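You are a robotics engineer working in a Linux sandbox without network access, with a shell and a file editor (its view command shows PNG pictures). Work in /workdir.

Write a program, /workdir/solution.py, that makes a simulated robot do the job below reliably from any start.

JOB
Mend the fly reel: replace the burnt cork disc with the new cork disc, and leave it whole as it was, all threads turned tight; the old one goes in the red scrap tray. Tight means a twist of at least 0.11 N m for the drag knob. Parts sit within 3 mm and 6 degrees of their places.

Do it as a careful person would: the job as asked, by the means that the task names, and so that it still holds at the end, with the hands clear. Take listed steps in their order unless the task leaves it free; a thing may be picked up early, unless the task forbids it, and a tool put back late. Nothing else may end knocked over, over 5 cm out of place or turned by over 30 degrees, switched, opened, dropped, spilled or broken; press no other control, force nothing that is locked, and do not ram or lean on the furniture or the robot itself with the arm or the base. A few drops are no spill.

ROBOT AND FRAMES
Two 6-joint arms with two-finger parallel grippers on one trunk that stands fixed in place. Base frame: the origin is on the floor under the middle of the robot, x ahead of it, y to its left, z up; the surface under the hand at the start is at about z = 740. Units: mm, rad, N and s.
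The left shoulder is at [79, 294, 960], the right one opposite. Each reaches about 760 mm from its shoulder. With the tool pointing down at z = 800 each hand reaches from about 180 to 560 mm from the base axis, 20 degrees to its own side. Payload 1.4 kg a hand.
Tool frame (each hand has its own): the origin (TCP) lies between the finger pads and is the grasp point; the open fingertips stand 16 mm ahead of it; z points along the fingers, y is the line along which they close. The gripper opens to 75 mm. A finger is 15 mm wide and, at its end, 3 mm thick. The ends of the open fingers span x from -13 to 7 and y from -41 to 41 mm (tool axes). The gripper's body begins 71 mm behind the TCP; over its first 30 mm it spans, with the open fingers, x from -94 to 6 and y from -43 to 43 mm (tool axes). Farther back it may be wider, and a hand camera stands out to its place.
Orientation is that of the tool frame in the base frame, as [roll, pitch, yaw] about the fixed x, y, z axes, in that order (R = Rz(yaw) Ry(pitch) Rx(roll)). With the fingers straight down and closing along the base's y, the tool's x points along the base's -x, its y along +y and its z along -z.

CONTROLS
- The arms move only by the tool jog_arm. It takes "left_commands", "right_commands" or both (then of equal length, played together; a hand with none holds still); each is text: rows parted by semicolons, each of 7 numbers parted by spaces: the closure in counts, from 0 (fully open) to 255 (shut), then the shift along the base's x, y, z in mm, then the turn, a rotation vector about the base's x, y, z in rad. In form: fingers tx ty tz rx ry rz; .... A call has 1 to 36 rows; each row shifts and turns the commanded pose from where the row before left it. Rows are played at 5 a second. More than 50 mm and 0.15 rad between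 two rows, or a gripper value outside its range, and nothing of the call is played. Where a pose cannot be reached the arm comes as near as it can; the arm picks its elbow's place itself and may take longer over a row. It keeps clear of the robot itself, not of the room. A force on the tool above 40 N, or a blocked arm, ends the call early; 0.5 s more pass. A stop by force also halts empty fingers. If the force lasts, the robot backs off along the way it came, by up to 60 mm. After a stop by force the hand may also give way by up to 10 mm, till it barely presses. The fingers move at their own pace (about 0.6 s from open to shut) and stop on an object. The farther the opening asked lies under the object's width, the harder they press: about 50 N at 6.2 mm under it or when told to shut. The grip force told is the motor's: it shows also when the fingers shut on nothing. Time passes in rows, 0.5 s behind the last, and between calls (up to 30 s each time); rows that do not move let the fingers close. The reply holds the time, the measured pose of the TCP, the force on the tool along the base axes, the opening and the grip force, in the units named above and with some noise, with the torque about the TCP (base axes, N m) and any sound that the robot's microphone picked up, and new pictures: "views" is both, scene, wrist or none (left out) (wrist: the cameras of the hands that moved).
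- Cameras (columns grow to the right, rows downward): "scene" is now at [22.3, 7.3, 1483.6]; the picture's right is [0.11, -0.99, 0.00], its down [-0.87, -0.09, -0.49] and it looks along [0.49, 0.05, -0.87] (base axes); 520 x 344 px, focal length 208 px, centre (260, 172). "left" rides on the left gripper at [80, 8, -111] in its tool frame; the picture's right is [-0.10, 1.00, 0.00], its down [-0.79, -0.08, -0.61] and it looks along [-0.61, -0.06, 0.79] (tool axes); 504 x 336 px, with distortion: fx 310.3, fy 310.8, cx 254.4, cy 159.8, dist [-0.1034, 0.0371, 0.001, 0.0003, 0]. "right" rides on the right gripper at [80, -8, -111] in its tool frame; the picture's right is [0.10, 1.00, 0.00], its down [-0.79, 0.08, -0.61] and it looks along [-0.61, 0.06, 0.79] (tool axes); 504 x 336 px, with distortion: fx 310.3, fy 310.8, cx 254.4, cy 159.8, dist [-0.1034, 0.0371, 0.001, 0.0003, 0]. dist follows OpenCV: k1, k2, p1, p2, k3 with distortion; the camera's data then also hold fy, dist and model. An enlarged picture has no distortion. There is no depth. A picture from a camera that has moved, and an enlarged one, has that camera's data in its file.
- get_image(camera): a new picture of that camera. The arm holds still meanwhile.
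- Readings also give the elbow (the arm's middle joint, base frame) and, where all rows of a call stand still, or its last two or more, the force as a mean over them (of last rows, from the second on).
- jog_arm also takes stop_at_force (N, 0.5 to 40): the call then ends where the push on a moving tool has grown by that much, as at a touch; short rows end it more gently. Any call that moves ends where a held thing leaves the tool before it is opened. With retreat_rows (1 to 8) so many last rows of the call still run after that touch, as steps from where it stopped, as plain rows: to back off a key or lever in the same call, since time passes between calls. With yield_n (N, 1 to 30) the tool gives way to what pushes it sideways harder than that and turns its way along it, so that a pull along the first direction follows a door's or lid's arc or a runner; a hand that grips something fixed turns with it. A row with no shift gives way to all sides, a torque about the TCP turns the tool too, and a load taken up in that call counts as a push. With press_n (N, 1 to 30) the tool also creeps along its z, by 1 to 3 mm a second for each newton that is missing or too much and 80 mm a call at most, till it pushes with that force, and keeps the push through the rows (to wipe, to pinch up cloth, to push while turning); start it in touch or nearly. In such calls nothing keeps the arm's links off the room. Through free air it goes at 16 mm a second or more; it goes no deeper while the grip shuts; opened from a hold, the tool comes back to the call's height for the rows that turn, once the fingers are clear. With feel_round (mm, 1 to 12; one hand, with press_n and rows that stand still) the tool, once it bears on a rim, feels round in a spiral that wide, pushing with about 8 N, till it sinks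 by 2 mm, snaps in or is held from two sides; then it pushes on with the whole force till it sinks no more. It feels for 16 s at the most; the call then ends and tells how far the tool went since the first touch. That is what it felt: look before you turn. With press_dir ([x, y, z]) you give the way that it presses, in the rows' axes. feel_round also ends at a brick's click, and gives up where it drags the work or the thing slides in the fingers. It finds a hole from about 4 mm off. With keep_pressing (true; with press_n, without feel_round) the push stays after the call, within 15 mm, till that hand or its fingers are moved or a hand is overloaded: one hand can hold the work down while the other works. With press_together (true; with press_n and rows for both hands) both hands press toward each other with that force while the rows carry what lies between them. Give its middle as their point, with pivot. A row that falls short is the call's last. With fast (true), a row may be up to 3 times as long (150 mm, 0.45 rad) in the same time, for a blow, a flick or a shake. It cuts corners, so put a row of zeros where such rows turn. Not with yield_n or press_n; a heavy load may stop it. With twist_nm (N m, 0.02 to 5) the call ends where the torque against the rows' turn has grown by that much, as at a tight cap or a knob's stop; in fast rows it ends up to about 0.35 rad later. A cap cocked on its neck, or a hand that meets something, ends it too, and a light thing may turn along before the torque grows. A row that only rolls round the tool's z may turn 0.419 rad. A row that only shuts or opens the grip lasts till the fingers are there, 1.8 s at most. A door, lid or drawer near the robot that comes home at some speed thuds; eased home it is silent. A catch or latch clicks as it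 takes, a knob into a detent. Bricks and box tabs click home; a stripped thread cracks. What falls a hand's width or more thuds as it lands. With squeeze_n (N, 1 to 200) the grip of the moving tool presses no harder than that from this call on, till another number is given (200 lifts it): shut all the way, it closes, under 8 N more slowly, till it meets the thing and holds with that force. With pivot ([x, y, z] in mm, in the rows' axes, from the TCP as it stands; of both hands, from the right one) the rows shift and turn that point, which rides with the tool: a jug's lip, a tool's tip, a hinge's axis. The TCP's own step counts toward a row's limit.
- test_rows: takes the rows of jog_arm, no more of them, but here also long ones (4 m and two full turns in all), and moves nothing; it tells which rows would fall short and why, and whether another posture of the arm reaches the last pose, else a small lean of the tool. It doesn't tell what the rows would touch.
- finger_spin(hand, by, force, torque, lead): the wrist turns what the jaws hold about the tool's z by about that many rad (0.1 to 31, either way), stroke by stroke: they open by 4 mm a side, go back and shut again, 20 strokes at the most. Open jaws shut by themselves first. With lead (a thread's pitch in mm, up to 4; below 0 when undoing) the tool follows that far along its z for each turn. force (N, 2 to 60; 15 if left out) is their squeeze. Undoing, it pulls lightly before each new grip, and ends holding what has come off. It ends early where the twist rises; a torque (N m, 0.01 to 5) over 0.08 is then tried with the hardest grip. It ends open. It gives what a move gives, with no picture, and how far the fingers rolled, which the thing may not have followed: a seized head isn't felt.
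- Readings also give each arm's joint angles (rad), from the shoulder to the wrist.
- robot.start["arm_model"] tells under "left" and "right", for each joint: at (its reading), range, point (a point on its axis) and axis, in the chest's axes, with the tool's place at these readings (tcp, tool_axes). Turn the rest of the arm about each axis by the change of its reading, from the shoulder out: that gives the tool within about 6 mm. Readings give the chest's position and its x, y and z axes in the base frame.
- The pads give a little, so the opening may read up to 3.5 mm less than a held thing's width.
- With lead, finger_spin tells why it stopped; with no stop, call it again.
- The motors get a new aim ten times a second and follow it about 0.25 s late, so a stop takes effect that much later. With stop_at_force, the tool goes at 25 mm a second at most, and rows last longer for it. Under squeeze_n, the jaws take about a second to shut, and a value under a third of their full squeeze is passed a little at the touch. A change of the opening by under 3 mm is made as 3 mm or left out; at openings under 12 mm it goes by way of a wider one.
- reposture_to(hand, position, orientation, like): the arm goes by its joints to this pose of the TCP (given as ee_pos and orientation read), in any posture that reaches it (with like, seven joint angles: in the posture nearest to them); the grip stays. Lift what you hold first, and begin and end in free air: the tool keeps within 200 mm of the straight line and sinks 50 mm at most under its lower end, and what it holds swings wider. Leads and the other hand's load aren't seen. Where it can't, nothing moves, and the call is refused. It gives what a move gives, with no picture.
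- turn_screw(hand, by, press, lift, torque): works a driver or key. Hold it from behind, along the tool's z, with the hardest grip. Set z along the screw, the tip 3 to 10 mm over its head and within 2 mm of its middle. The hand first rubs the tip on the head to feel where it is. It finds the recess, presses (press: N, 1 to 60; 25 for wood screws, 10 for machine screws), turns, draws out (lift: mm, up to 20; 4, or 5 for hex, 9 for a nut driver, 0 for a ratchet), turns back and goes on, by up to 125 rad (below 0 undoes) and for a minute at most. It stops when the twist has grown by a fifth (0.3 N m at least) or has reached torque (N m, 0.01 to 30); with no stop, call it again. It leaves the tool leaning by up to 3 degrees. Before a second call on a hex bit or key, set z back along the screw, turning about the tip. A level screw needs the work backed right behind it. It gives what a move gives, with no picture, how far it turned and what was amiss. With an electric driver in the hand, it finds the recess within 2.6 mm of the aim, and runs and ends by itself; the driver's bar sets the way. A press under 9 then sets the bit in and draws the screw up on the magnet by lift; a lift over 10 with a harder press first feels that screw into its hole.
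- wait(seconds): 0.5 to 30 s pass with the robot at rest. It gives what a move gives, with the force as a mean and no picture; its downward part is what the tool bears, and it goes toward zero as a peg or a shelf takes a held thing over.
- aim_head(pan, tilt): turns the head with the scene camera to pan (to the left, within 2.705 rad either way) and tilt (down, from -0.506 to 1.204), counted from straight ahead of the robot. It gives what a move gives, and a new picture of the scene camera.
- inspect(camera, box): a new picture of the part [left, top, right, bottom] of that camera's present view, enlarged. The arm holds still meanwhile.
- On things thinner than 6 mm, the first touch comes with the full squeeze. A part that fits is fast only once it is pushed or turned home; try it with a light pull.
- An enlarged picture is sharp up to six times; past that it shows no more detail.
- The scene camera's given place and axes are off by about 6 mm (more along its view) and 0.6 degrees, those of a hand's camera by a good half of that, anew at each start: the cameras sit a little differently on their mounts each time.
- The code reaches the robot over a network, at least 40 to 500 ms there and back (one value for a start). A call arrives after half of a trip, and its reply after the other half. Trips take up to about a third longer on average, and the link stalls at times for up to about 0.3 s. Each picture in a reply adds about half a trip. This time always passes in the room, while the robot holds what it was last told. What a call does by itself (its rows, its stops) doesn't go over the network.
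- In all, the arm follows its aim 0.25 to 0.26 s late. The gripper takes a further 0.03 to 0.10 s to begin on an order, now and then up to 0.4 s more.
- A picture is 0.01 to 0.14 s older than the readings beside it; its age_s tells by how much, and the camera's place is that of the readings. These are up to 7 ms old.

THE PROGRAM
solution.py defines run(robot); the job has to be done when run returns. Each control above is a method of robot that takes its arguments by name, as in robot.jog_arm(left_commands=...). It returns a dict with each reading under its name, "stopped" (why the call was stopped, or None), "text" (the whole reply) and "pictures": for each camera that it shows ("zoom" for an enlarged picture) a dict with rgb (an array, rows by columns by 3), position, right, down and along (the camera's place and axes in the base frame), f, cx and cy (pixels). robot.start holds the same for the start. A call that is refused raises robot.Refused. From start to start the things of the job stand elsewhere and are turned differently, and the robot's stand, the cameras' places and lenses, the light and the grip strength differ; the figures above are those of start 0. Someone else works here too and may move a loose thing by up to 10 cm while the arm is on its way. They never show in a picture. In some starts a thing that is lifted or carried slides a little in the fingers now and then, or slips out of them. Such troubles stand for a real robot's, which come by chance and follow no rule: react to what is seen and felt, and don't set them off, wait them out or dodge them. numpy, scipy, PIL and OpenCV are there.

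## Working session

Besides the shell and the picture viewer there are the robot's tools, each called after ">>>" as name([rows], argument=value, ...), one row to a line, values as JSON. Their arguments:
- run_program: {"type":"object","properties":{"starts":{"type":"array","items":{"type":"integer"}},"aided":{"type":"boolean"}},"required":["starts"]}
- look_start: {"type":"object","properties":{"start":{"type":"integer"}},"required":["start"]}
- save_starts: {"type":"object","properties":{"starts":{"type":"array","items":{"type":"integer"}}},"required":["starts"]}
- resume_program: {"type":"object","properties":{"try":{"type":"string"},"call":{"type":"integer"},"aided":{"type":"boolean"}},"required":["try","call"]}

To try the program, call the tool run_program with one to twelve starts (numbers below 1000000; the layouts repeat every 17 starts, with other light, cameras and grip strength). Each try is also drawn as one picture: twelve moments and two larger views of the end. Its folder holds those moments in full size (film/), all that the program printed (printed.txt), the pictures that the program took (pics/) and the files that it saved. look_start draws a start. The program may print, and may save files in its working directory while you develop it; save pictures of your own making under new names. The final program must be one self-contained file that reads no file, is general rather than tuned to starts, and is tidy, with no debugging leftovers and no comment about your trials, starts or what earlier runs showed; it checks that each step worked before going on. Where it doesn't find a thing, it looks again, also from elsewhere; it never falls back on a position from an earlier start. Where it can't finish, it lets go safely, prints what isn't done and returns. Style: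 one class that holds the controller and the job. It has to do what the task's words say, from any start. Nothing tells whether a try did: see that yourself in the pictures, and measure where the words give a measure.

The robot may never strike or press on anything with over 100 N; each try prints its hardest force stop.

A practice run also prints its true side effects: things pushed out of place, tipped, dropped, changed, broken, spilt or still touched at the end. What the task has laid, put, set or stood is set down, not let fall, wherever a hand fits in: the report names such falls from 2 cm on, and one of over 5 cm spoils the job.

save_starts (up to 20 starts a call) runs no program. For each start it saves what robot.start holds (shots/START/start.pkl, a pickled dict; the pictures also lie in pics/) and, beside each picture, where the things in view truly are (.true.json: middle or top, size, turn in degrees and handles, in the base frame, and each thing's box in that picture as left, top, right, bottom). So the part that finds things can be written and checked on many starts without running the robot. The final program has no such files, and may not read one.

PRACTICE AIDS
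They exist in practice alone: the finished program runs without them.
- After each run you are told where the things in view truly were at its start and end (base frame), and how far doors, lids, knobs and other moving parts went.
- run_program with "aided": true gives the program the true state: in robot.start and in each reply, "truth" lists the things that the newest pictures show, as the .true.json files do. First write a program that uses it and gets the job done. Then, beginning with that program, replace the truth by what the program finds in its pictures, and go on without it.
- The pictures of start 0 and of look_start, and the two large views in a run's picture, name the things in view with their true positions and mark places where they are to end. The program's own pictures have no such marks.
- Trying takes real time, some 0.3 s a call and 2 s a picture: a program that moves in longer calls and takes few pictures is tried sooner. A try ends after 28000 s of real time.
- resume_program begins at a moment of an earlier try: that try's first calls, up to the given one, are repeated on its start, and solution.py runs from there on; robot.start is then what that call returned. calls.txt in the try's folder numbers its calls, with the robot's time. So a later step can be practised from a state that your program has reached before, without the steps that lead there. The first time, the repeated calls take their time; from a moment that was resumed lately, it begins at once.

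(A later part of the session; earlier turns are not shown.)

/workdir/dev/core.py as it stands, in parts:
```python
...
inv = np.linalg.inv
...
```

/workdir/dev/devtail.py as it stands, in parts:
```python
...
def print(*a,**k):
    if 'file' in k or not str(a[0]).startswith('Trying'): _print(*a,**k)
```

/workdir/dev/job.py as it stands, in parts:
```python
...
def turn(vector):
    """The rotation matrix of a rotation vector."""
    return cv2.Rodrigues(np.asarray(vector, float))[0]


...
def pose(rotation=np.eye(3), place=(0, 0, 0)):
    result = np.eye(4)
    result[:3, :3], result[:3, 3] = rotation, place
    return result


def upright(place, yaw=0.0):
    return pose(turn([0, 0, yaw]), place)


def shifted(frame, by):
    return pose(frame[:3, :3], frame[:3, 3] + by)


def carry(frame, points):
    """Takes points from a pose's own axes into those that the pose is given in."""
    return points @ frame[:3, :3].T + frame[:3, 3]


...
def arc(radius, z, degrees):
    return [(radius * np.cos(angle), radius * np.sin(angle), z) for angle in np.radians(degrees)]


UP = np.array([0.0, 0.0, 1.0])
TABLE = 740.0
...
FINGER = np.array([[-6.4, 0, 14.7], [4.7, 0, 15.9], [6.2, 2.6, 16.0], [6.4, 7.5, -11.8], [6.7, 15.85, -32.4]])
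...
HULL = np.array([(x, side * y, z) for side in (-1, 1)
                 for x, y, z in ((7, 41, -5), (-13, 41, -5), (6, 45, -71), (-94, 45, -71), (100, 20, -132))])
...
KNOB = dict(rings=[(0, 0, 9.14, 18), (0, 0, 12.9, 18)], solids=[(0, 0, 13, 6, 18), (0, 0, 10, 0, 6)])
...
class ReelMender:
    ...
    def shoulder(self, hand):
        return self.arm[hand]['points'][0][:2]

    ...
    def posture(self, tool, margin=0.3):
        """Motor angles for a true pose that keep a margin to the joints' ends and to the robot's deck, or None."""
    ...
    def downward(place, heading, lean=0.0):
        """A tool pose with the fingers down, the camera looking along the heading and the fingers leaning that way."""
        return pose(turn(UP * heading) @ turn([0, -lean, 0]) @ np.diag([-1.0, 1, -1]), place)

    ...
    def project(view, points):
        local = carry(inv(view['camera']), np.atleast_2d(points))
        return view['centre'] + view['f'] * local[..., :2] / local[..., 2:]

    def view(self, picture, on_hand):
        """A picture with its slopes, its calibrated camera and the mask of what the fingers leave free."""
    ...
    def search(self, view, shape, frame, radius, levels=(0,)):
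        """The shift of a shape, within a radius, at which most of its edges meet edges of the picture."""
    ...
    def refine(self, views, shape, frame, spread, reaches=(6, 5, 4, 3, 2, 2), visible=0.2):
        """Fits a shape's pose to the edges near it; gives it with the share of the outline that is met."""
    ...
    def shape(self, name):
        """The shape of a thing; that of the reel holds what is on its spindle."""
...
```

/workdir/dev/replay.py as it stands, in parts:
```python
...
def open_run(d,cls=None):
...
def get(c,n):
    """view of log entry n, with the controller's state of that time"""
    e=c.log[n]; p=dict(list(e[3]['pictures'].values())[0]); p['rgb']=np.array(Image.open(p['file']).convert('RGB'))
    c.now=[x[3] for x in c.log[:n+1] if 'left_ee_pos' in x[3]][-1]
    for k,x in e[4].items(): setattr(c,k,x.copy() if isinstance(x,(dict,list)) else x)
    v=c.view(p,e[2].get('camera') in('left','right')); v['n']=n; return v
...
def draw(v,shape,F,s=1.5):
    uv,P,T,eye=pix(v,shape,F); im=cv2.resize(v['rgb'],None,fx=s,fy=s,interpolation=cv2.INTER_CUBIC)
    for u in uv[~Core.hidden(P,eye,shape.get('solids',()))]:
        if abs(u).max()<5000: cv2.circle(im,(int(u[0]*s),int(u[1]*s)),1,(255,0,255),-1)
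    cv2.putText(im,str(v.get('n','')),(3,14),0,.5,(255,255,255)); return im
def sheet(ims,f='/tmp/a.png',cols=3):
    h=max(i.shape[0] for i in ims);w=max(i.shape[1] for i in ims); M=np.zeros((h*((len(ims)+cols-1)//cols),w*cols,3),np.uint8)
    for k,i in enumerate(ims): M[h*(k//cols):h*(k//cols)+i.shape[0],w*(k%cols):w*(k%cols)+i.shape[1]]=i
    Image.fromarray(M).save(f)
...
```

```bash
cd /workdir/dev && export PYTHONPATH=.:$PYTHONPATH; sed -n 50,100p replay.py | cut -c1-220; cat > /tmp/r1.py <<'EOF'
from replay import *
c=open_run('034_start150'); e=c.log[-1][4]; c.offsets=e['offsets']; c.shift=e['shift']
c.hand='left'
print(c.arm['left']['range'], c.shoulder('left'))
L=np.arange(-1.0,1.21,0.05)
for d in (260,300,340,380,420):
  for b in (0.0,):
    place=np.r_[c.shoulder('left')+d*np.array([np.cos(b),np.sin(b)]),TABLE+10]
    out=[]
    for roll in (-1.57,-1.1,-0.6,0,0.6,1.1,1.57):
        ok=[l for l in L if all(c.posture(c.downward(place+UP*z,b+roll,l)@upright((0,0,-12)),0.5) is not None for z in (0,70))]
        out.append(f'{roll:5.2f}:[{min(ok):.2f},{max(ok):.2f}]' if ok else '-')
    print(d,b,*out)
for l in (-0.7,-0.6,-0.55,-0.5,-0.45,0.7,0.8,0.85,0.9,0.95,1.0):
    T=c.downward([0,0,10],0,l)@upright((0,0,-12)); H=carry(T,HULL); print(l,H[2:5].round(0).tolist(), carry(T,FINGER)[:,2].min().round(1))
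EOF
python3 /tmp/r1.py
```

```text
    ok[ok]=v['free'][uv[ok,1].astype(int),uv[ok,0].astype(int)]>0
    s=np.arange(-rng,rng+.01,.25); X=(uv[:,None]+s[:,None]*n[:,None]-.5).astype(np.float32)
    gx,gy=[cv2.remap(g,X[...,0],X[...,1],cv2.INTER_CUBIC,borderMode=cv2.BORDER_REPLICATE) for g in v['slopes']]
    nx,ny=n.T[:,:,None,None]; gn,gt=norm(gx*nx+gy*ny,axis=2),norm(gx*ny-gy*nx,axis=2)
    pk=np.zeros_like(gn,bool); pk[:,1:-1]=(gn[:,1:-1]>=gn[:,:-2])&(gn[:,1:-1]>gn[:,2:])
    sc=np.where(pk&(gn>2*gt)&(gn>2.5),np.minimum(gn,15)*np.exp(-.5*(s/(rng*.6))**2),0)
    return ok&(sc.max(1)>0),uv+s[sc.argmax(1)][:,None]*n,n,ok
def bump(F,x): return pose(turn(x[3:]/100)@F[:3,:3],F[:3,3]+x[:3])
def ba(models,dm,free,views,Fs,rngs=(8,6,4,3,2,2),sd=(3,3,3,.4,.4,2)):
    dm=dict(dm); F0=list(Fs); X=np.zeros((len(views),6))
    if callable(models): models=[models]*len(views)
    for it,rng in enumerate(rngs):
        M=[match(v,m(dm),bump(F,x),rng) for v,F,x,m in zip(views,F0,X,models)]; fr=free if it else []
        def un(x): return {**dm,**dict(zip(fr,x[:len(fr)]))},x[len(fr):].reshape(-1,6)
        def res(x):
            d,Y=un(x)
            return np.concatenate([((pix(v,mo(d),bump(F,y))[0]-m[1])*m[2]).sum(1)[m[0]] for v,F,y,m,mo in zip(views,F0,Y,M,models)]+[.05*(x[:len(fr)]-[dm[k] for k in fr]),(Y/sd).ravel()])
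        r=least_squares(res,np.r_[[dm[k] for k in fr],X.ravel()],loss='cauchy',f_scale=rng/5,x_scale='jac',max_nfev=8); dm,X=un(r.x)
    print('med',np.median(abs(r.fun)).round(2),{k:round(float(dm[k]),2) for k in free})
    return dm,[bump(F,x) for F,x in zip(F0,X)]
def draw(v,shape,F,s=1.5):
    uv,P,T,eye=pix(v,shape,F); im=cv2.resize(v['rgb'],None,fx=s,fy=s,interpolation=cv2.INTER_CUBIC)
    for u in uv[~Core.hidden(P,eye,shape.get('solids',()))]:
        if abs(u).max()<5000: cv2.circle(im,(int(u[0]*s),int(u[1]*s)),1,(255,0,255),-1)
    cv2.putText(im,str(v.get('n','')),(3,14),0,.5,(255,255,255)); return im
def sheet(ims,f='/tmp/a.png',cols=3):
    h=max(i.shape[0] for i in ims);w=max(i.shape[1] for i in ims); M=np.zeros((h*((len(ims)+cols-1)//cols),w*cols,3),np.uint8)
    for k,i in enumerate(ims): M[h*(k//cols):h*(k//cols)+i.shape[0],w*(k%cols):w*(k%cols)+i.shape[1]]=i
    Image.fromarray(M).save(f)
def onz(v,uv,z):
    d=np.c_[(np.atleast_2d(uv)-v['centre'])/v['f'],np.ones(len(np.atleast_2d(uv)))]@v['camera'][:3,:3].T; e=v['camera'][:3,3]
    return e+d*((z-e[2])/d[:,2])[:,None]
[[-2.58  3.02]
 [-1.54  2.06]
 [ 0.03  3.05]
 [-1.54  1.54]
 [ 0.03  3.11]
 [-2.06  2.06]] [ 60. 300.]
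260 0.0 -1.57:[-1.00,0.65] -1.10:[-1.00,1.15] -0.60:[-0.85,0.95]  0.00:[-0.75,0.40]  0.60:[-0.85,0.60]  1.10:[-1.00,1.20]  1.57:[-1.00,0.75]
300 0.0 -1.57:[-1.00,0.70] -1.10:[-1.00,1.20] -0.60:[-0.70,1.15]  0.00:[-0.60,0.90]  0.60:[-0.70,1.15]  1.10:[-0.95,1.20]  1.57:[-1.00,0.80]
340 0.0 -1.57:[-1.00,0.75] -1.10:[-0.85,1.20] -0.60:[-0.60,1.20]  0.00:[-0.50,1.00]  0.60:[-0.60,1.20]  1.10:[-0.85,1.20]  1.57:[-1.00,0.85]
380 0.0 -1.57:[-1.00,0.80] -1.10:[-0.70,1.20] -0.60:[-0.45,1.20]  0.00:[-0.35,1.05]  0.60:[-0.45,1.20]  1.10:[-0.70,1.20]  1.57:[-1.00,0.90]
420 0.0 -1.57:[-1.00,0.85] -1.10:[-0.55,1.20] -0.60:[-0.30,1.20]  0.00:[-0.25,1.10]  0.60:[-0.30,1.20]  1.10:[-0.55,1.20]  1.57:[-1.00,0.95]
-0.7 [[49.0, -45.0, 77.0], [125.0, -45.0, 13.0], [16.0, -20.0, 185.0]] 3.8
-0.6 [[42.0, -45.0, 82.0], [124.0, -45.0, 25.0], [-1.0, -20.0, 185.0]] 4.2
-0.55 [[38.0, -45.0, 84.0], [124.0, -45.0, 32.0], [-10.0, -20.0, 185.0]] 4.4
-0.5 [[35.0, -45.0, 86.0], [122.0, -45.0, 38.0], [-19.0, -20.0, 184.0]] 4.6
-0.45 [[31.0, -45.0, 87.0], [121.0, -45.0, 44.0], [-27.0, -20.0, 183.0]] 4.8
0.7 [[-58.0, -45.0, 70.0], [18.0, -45.0, 134.0], [-169.0, -20.0, 56.0]] 2.9
0.8 [[-64.0, -45.0, 64.0], [6.0, -45.0, 135.0], [-173.0, -20.0, 39.0]] 2.8
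0.85 [[-66.0, -45.0, 60.0], [-0.0, -45.0, 135.0], [-174.0, -20.0, 30.0]] 2.7
0.9 [[-69.0, -45.0, 57.0], [-7.0, -45.0, 135.0], [-175.0, -20.0, 21.0]] 2.7
0.95 [[-71.0, -45.0, 53.0], [-13.0, -45.0, 135.0], [-175.0, -20.0, 12.0]] 2.6
1.0 [[-73.0, -45.0, 50.0], [-19.0, -45.0, 134.0], [-175.0, -20.0, 4.0]] 2.6
```

```bash
cd /workdir/dev && export PYTHONPATH=.:$PYTHONPATH; cat > /tmp/k0.py <<'EOF'
from replay import *
import re
ims=[]
for d in sorted(glob.glob('/workdir/runs/020_start*')):
    m=re.search(r'(\d+) DROP knob',open(d+'/out.txt').read())
    if not m: continue
    n=int(m.group(1)); c=open_run(d)
    ns=[e[0] for e in c.log[:n+1] if e[1]=='inspect'][-4:]
    t=[t for k in ns for t in c.log[k][3].get('truth') or [] if t['name']=='drag knob'][-1]
    print(d[-8:],ns,{k:t[k] for k in t if k not in('box','name')})
    for k in ns[1:3]:
        v=get(c,k); u=c.project(v,np.array(t['centre']))[0].astype(int); im=np.pad(v['rgb'],((60,60),(60,60),(0,0)))
        u=np.clip(u,0,np.array(v['rgb'].shape[1::-1])-1)
        ims.append(cv2.resize(im[u[1]:u[1]+120,u[0]:u[0]+120],None,fx=1.7,fy=1.7,interpolation=cv2.INTER_CUBIC))
sheet(ims,cols=6)
EOF
python3 /tmp/k0.py | cut -c1-260
```

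```text
0_start0 [218, 220, 222, 224] {'centre': [418.0, 46.0, 754.0], 'size': [28.0, 28.0, 18.0], 'yaw': -53.0, 'tilt': 90, 'foot_top_z': [735.0, 773.0]}
_start10 [249, 251, 253, 255] {'centre': [476.0, -79.0, 790.0], 'size': [28.0, 28.0, 18.0], 'yaw': -133.0, 'tilt': 90, 'foot_top_z': [771.0, 809.0]}
_start11 [230, 232, 234, 236] {'centre': [308.0, -25.0, 790.0], 'size': [28.0, 28.0, 18.0], 'yaw': -69.0, 'tilt': 90, 'foot_top_z': [770.0, 809.0]}
_start12 [227, 229, 231, 233] {'centre': [323.0, -1.0, 749.0], 'size': [28.0, 28.0, 18.0], 'yaw': 160.0, 'tilt': 180, 'foot_top_z': [740.0, 758.0]}
0_start2 [229, 231, 233, 235] {'centre': [187.0, 69.0, 749.0], 'size': [28.0, 28.0, 18.0], 'yaw': -105.0, 'tilt': 180, 'foot_top_z': [740.0, 758.0]}
0_start3 [227, 229, 231, 233] {'centre': [447.0, 29.0, 749.0], 'size': [28.0, 28.0, 18.0], 'yaw': -157.0, 'tilt': 180, 'foot_top_z': [740.0, 758.0]}
0_start6 [216, 218, 220, 222] {'centre': [378.0, 1.0, 798.0], 'size': [28.0, 28.0, 18.0], 'yaw': -82.0, 'tilt': 36, 'foot_top_z': [781.0, 816.0]}
0_start7 [248, 250, 252, 254] {'centre': [459.0, -53.0, 788.0], 'size': [28.0, 28.0, 18.0], 'yaw': -82.0, 'tilt': 52, 'foot_top_z': [769.0, 807.0]}
0_start8 [230, 232, 234, 236] {'centre': [460.0, 69.0, 790.0], 'size': [28.0, 28.0, 18.0], 'yaw': -129.0, 'tilt': 90, 'foot_top_z': [774.0, 806.0]}
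0_start9 [226, 228, 230, 232] {'centre': [320.0, -7.0, 797.0], 'size': [28.0, 28.0, 18.0], 'yaw': -63.0, 'tilt': 5, 'foot_top_z': [787.0, 807.0]}
```

View /tmp/a.png

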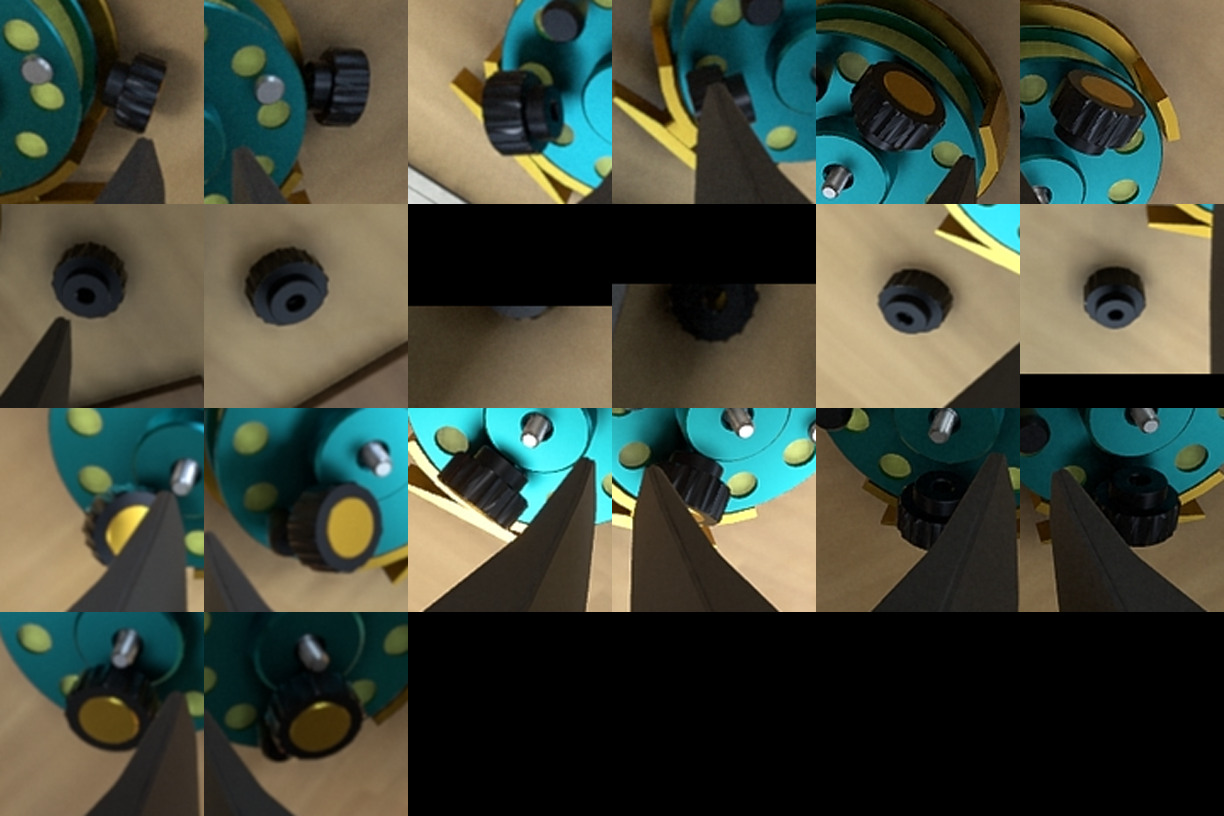

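```bash
cd /workdir/dev && export PYTHONPATH=.:$PYTHONPATH; cat > /tmp/k1.py <<'EOF'
from replay import *
import re,time
from multiprocessing import Pool
FULL=dict(rings=[(0,0,9.14,18),(0,0,13.2,17.6),(0,0,13.4,6.3),(0,0,10,0),(0,0,3.3,0)],flanks=[(13.7,7,17),(10,0,5)],solids=[(0,0,13.3,6,18),(0,0,10,0,6)])
def fit(self,views,place,shape,tilts):
    trials=[]
    for tilt in np.radians(tilts):
        for way in np.arange(0,2*np.pi,0.35/np.sin(tilt)):
            frame=pose(turn(turn(UP*way)@[tilt,0,0]),place)@upright((0,0,-8.5))
            finds=[self.search(views[0],shape,shifted(frame,UP*level),105) for level in (12,32,52)]
            frame=max(finds,key=lambda f:f[1])[0]
            sight=(frame-views[0]['camera'])[:3,3]
            shifts=np.outer(np.arange(-24,25,2),sight/sight[2])
            votes=sum(self.votes(view,shape,frame,shifts) for view in views)
            trials.append((shifted(frame,shifts[votes.argmax()]),votes.max()))
    trials.sort(key=lambda t:-t[1])
    fits=[self.refine(views,shape,frame,(5,5,5,.2,.2,.2),visible=0.5) for frame,_ in trials[:10]]
    return sorted(fits,key=lambda f:-f[1])
def one(d):
    m=re.search(r'(\d+) DROP knob',open(d+'/out.txt').read())
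    if not m: return
    n=int(m.group(1)); c=open_run(d)
    ns=[e[0] for e in c.log[:n+1] if e[1]=='inspect'][-4:]
    t=[t for k in ns for t in c.log[k][3].get('truth') or [] if t['name']=='drag knob'][-1]
    views=[get(c,k) for k in (ns[3],ns[1],ns[2])]; t0=time.time()
    F=fit(c,views,c.places['knob'][:3,3],FULL,[1,25,50,70,90,130,179])
    s=f"{d[-4:]} true {t['centre']} {t['tilt']} {time.time()-t0:.0f}s"
    for f,q in F[:3]: s+=f" | {q:.2f} {carry(f,UP*9).round()} {np.degrees(np.arccos(f[2,2])):.0f}"
    return s
if __name__=='__main__':
    cv2.setNumThreads(1)
    for s in Pool(4).map(one,sorted(glob.glob('/workdir/runs/020_start*'))):
        if s: print(s)
EOF
nproc; OMP_NUM_THREADS=1 OPENBLAS_NUM_THREADS=1 python3 /tmp/k1.py | cut -c1-260
```

```text
2
art0 true [418.0, 46.0, 754.0] 90 38s | 0.39 [431.  62. 732.] 44 | 0.37 [421.  59. 749.] 95 | 0.37 [431.  55. 734.] 32
rt10 true [476.0, -79.0, 790.0] 90 39s | 0.43 [428. -94. 759.] 73 | 0.43 [456. -49. 777.] 24 | 0.43 [406. -66. 746.] 71
rt11 true [308.0, -25.0, 790.0] 90 38s | 0.56 [317. -24. 783.] 28 | 0.54 [317. -24. 783.] 41 | 0.52 [317. -26. 785.] 23
rt12 true [323.0, -1.0, 749.0] 180 37s | 0.62 [323. -10. 745.] 176 | 0.61 [323. -10. 741.] 3 | 0.60 [323. -10. 741.] 1
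art2 true [187.0, 69.0, 749.0] 180 32s | 0.51 [267.  58. 769.] 68 | 0.47 [281.  60. 748.] 68 | 0.36 [300.  64. 763.] 65
art3 true [447.0, 29.0, 749.0] 180 32s | 0.40 [333. -48. 730.] 89 | 0.37 [332.  -9. 788.] 41 | 0.36 [333.  -8. 787.] 40
art6 true [378.0, 1.0, 798.0] 36 32s | 0.52 [388.   2. 797.] 30 | 0.51 [390.  -0. 795.] 43 | 0.50 [390.  -0. 795.] 42
art7 true [459.0, -53.0, 788.0] 52 33s | 0.48 [387. -97. 763.] 73 | 0.44 [497. -69. 732.] 122 | 0.43 [458. -65. 786.] 124
art8 true [460.0, 69.0, 790.0] 90 17s | 0.63 [465.  74. 786.] 85 | 0.62 [464.  74. 786.] 85 | 0.61 [469.  71. 785.] 89
art9 true [320.0, -7.0, 797.0] 5 16s | 0.41 [323.  -2. 796.] 15 | 0.41 [324.  -4. 791.] 4 | 0.39 [324.  -8. 785.] 24
```

```bash
cd /workdir/dev && export PYTHONPATH=.:$PYTHONPATH; cat > /tmp/k2.py <<'EOF'
from replay import *
import re,time
def blackness(view):
    red,green,blue=cv2.GaussianBlur(view['rgb'].astype(np.float32),(0,0),1).transpose(2,0,1)
    shade=green+4*np.maximum(green-red-3,0)+4*np.maximum(red-blue,0)
    return np.where(view['free'],np.clip(2.5-4*shade/np.median(shade),0,1),0.5).astype(np.float32)
if __name__=='__main__':
  ims=[]
  for d in sorted(glob.glob('/workdir/runs/020_start*')):
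    m=re.search(r'(\d+) DROP knob',open(d+'/out.txt').read())
    if not m: continue
    n=int(m.group(1)); c=open_run(d)
    ns=[e[0] for e in c.log[:n+1] if e[1]=='inspect'][-4:]
    v=get(c,ns[3]); b=blackness(v)
    ims+=[cv2.resize(v['rgb'],None,fx=.45,fy=.45,interpolation=cv2.INTER_AREA),cv2.resize(np.dstack([b*255]*3).astype(np.uint8),None,fx=.45,fy=.45,interpolation=cv2.INTER_AREA)]
  print(v['rgb'].shape); sheet(ims,cols=6)
EOF
python3 /tmp/k2.py
```

```text
(332, 504, 3)
```

View /tmp/a.png

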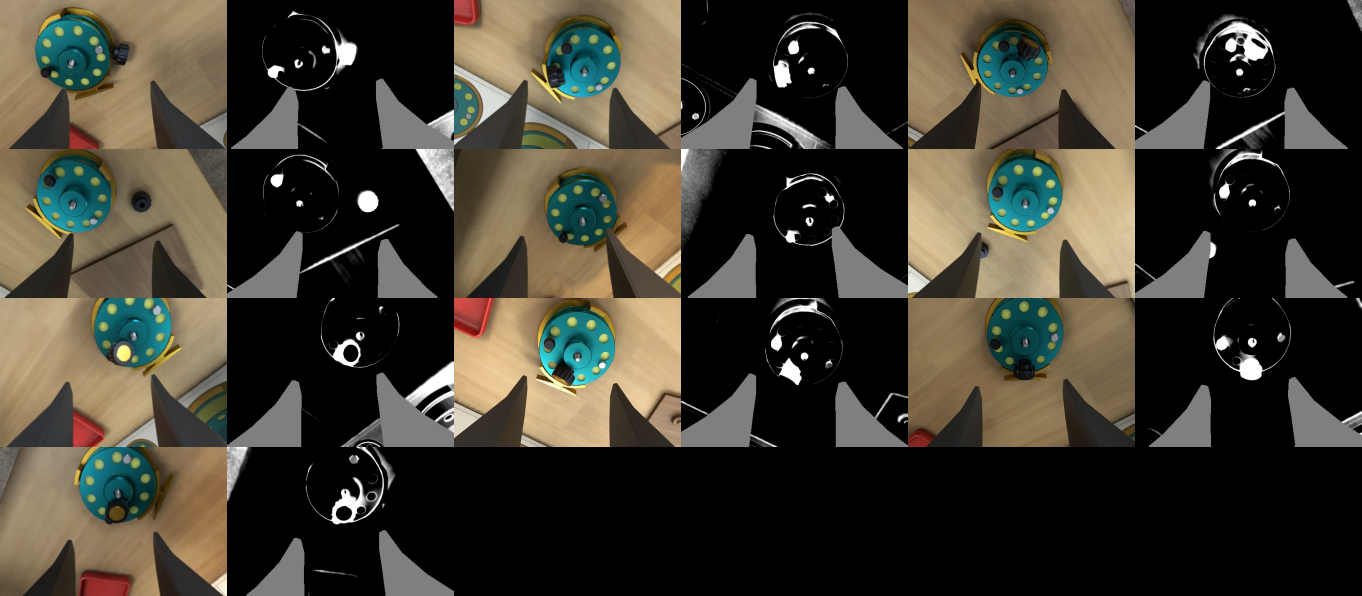

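```bash
cd /workdir/dev && export PYTHONPATH=.:$PYTHONPATH; cat > /tmp/k3.py <<'EOF'
from replay import *
import re,time
def blackness(view):
    red,green,blue=cv2.GaussianBlur(view['rgb'].astype(np.float32),(0,0),1).transpose(2,0,1)
    tint=(np.maximum(green-red,0)+np.maximum(red-blue,0))/(green+15)
    black=np.clip(np.minimum(2.2-6*tint,3-3.3*green/np.median(green)),0,1)
    return np.where(view['free'],black,0.4).astype(np.float32)
def stencil(self,view,frame):
    middle=carry(frame,UP*10); per=view['f']/carry(inv(view['camera']),middle)[2]; half=int(24*per)
    body=np.zeros((2*half+1,)*2,np.uint8)
    def paint(points,value):
        px=(self.project(view,carry(frame,points))-self.project(view,middle)+half).round().astype(np.int32)
        cv2.fillConvexPoly(body,cv2.convexHull(px),value)
    for r,lo,hi in ((13.3,6,18),(9.8,0,6)): paint(np.vstack([arc(r,z,range(0,360,15)) for z in (lo,hi)]),1)
    k=2*int(2.5*per)+1
    near=cv2.dilate(body,cv2.getStructuringElement(cv2.MORPH_ELLIPSE,(k,k)))
    if carry(inv(frame),view['camera'][:3,3])[2]>18: paint(np.array(arc(9.1,18,range(0,360,15))),0)
    ring=near-body
    return (body/body.sum()-ring/ring.sum()).astype(np.float32)
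def fit(self,views,place,radius):
    axis=np.linspace(-radius,radius,71)
    spots=np.stack(np.meshgrid(place[0]+axis,place[1]+axis,TABLE+np.arange(2,70,2)),-1).reshape(-1,3)
    blacks=[blackness(v) for v in views]
    px=[np.clip(self.project(v,spots)+1,0,np.array(v['free'].shape[::-1])+1).astype(int).T for v in views]
    out=[]
    for tilt in np.radians([1,20,38,56,73,90,110,135,179]):
        for way in np.arange(0,2*np.pi,0.25/np.sin(tilt)):
            frame=pose(turn(turn(UP*way)@[tilt,0,0]),place)@upright((0,0,-10))
            votes=sum(np.pad(cv2.filter2D(b,-1,stencil(self,v,frame)),1)[y,x] for v,b,(x,y) in zip(views,blacks,px))
            out.append((shifted(frame,spots[votes.argmax()]-place),votes.max()/len(views)))
    return sorted(out,key=lambda f:-f[1])
def one(d):
    m=re.search(r'(\d+) DROP knob',open(d+'/out.txt').read())
    if not m: return
    n=int(m.group(1)); c=open_run(d)
    ns=[e[0] for e in c.log[:n+1] if e[1]=='inspect'][-4:]
    t=[t for k in ns for t in c.log[k][3].get('truth') or [] if t['name']=='drag knob'][-1]
    views=[get(c,k) for k in (ns[3],ns[1],ns[2])]; t0=time.time()
    F=fit(c,views,c.places['knob'][:3,3]+UP*25,140)
    s=f"{d[-4:]} true {t['centre']} {t['tilt']} {time.time()-t0:.0f}s {F[0][1]:.2f} {carry(F[0][0],UP*9).round()}"
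    F=fit(c,views,carry(F[0][0],UP*10),30)
    f0=F[0][0]; alt=[x for x in F if x[0][:3,2]@f0[:3,2]<0.7][0]
    for f,q in (F[0],alt): s+=f" | {q:.2f} {carry(f,UP*9).round()} {np.degrees(np.arccos(f[2,2])):.0f} {np.degrees(np.arctan2(f[1,2],f[0,2])):.0f}"
    print(s,flush=True); v=views[0]; u=c.project(v,carry(f0,UP*9))[0].astype(int)
    sh=dict(rings=[(0,0,9.14,18),(0,0,13.3,18),(0,0,13.3,6),(0,0,10,0)],solids=KNOB['solids'],n=24)
    im=np.pad(draw(v,sh,f0,2),((100,100),(100,100),(0,0))); u=np.clip(u,0,[503,331])*2
    b=np.pad(cv2.resize(np.dstack([blackness(v)*255]*3).astype(np.uint8),None,fx=2,fy=2),((100,100),(100,100),(0,0)))
    return [x[u[1]+20:u[1]+180,u[0]+20:u[0]+180] for x in (im,b)]
if __name__=='__main__':
    ims=[]
    for d in sorted(glob.glob('/workdir/runs/020_start*')): ims+=one(d) or []
    sheet(ims,cols=8)
EOF
python3 /tmp/k3.py | cut -c1-260
```

```text
art0 true [418.0, 46.0, 754.0] 90 3s 0.60 [424.  57. 750.] | 0.64 [420.  59. 756.] 90 39 | 0.58 [425.  59. 748.] 110 -99
rt10 true [476.0, -79.0, 790.0] 90 3s 0.50 [478. -75. 786.] | 0.53 [480. -76. 786.] 73 -60 | 0.51 [481. -75. 784.] 110 139
rt11 true [308.0, -25.0, 790.0] 90 3s 0.68 [320. -24. 788.] | 0.67 [318. -25. 786.] 90 -164 | 0.55 [320. -22. 786.] 73 -0
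rt12 true [323.0, -1.0, 749.0] 180 3s 0.67 [325.  -5. 743.] | 0.73 [324. -11. 749.] 135 113 | 0.73 [321.  -9. 749.] 135 -9
art2 true [187.0, 69.0, 749.0] 180 3s 0.23 [192.  65. 741.] | 0.22 [191.  65. 742.] 73 -15 | 0.20 [191.  65. 745.] 56 -73
art3 true [447.0, 29.0, 749.0] 180 3s 0.45 [448.  25. 748.] | 0.53 [452.  27. 747.] 135 153 | 0.52 [449.  28. 746.] 73 -0
art6 true [378.0, 1.0, 798.0] 36 3s 0.39 [390.   1. 797.] | 0.44 [388.  -0. 795.] 38 73 | 0.36 [393.   2. 801.] 56 135
art7 true [459.0, -53.0, 788.0] 52 3s 0.56 [452. -65. 793.] | 0.56 [456. -64. 783.] 56 -4 | 0.52 [452. -64. 788.] 110 -176
art8 true [460.0, 69.0, 790.0] 90 3s 0.56 [463.  72. 790.] | 0.56 [463.  72. 790.] 110 62 | 0.55 [465.  74. 788.] 90 -76
art9 true [320.0, -7.0, 797.0] 5 3s 0.38 [324.  -8. 793.] | 0.45 [324.  -6. 791.] 1 -90 | 0.32 [319.  -4. 776.] 73 180
```

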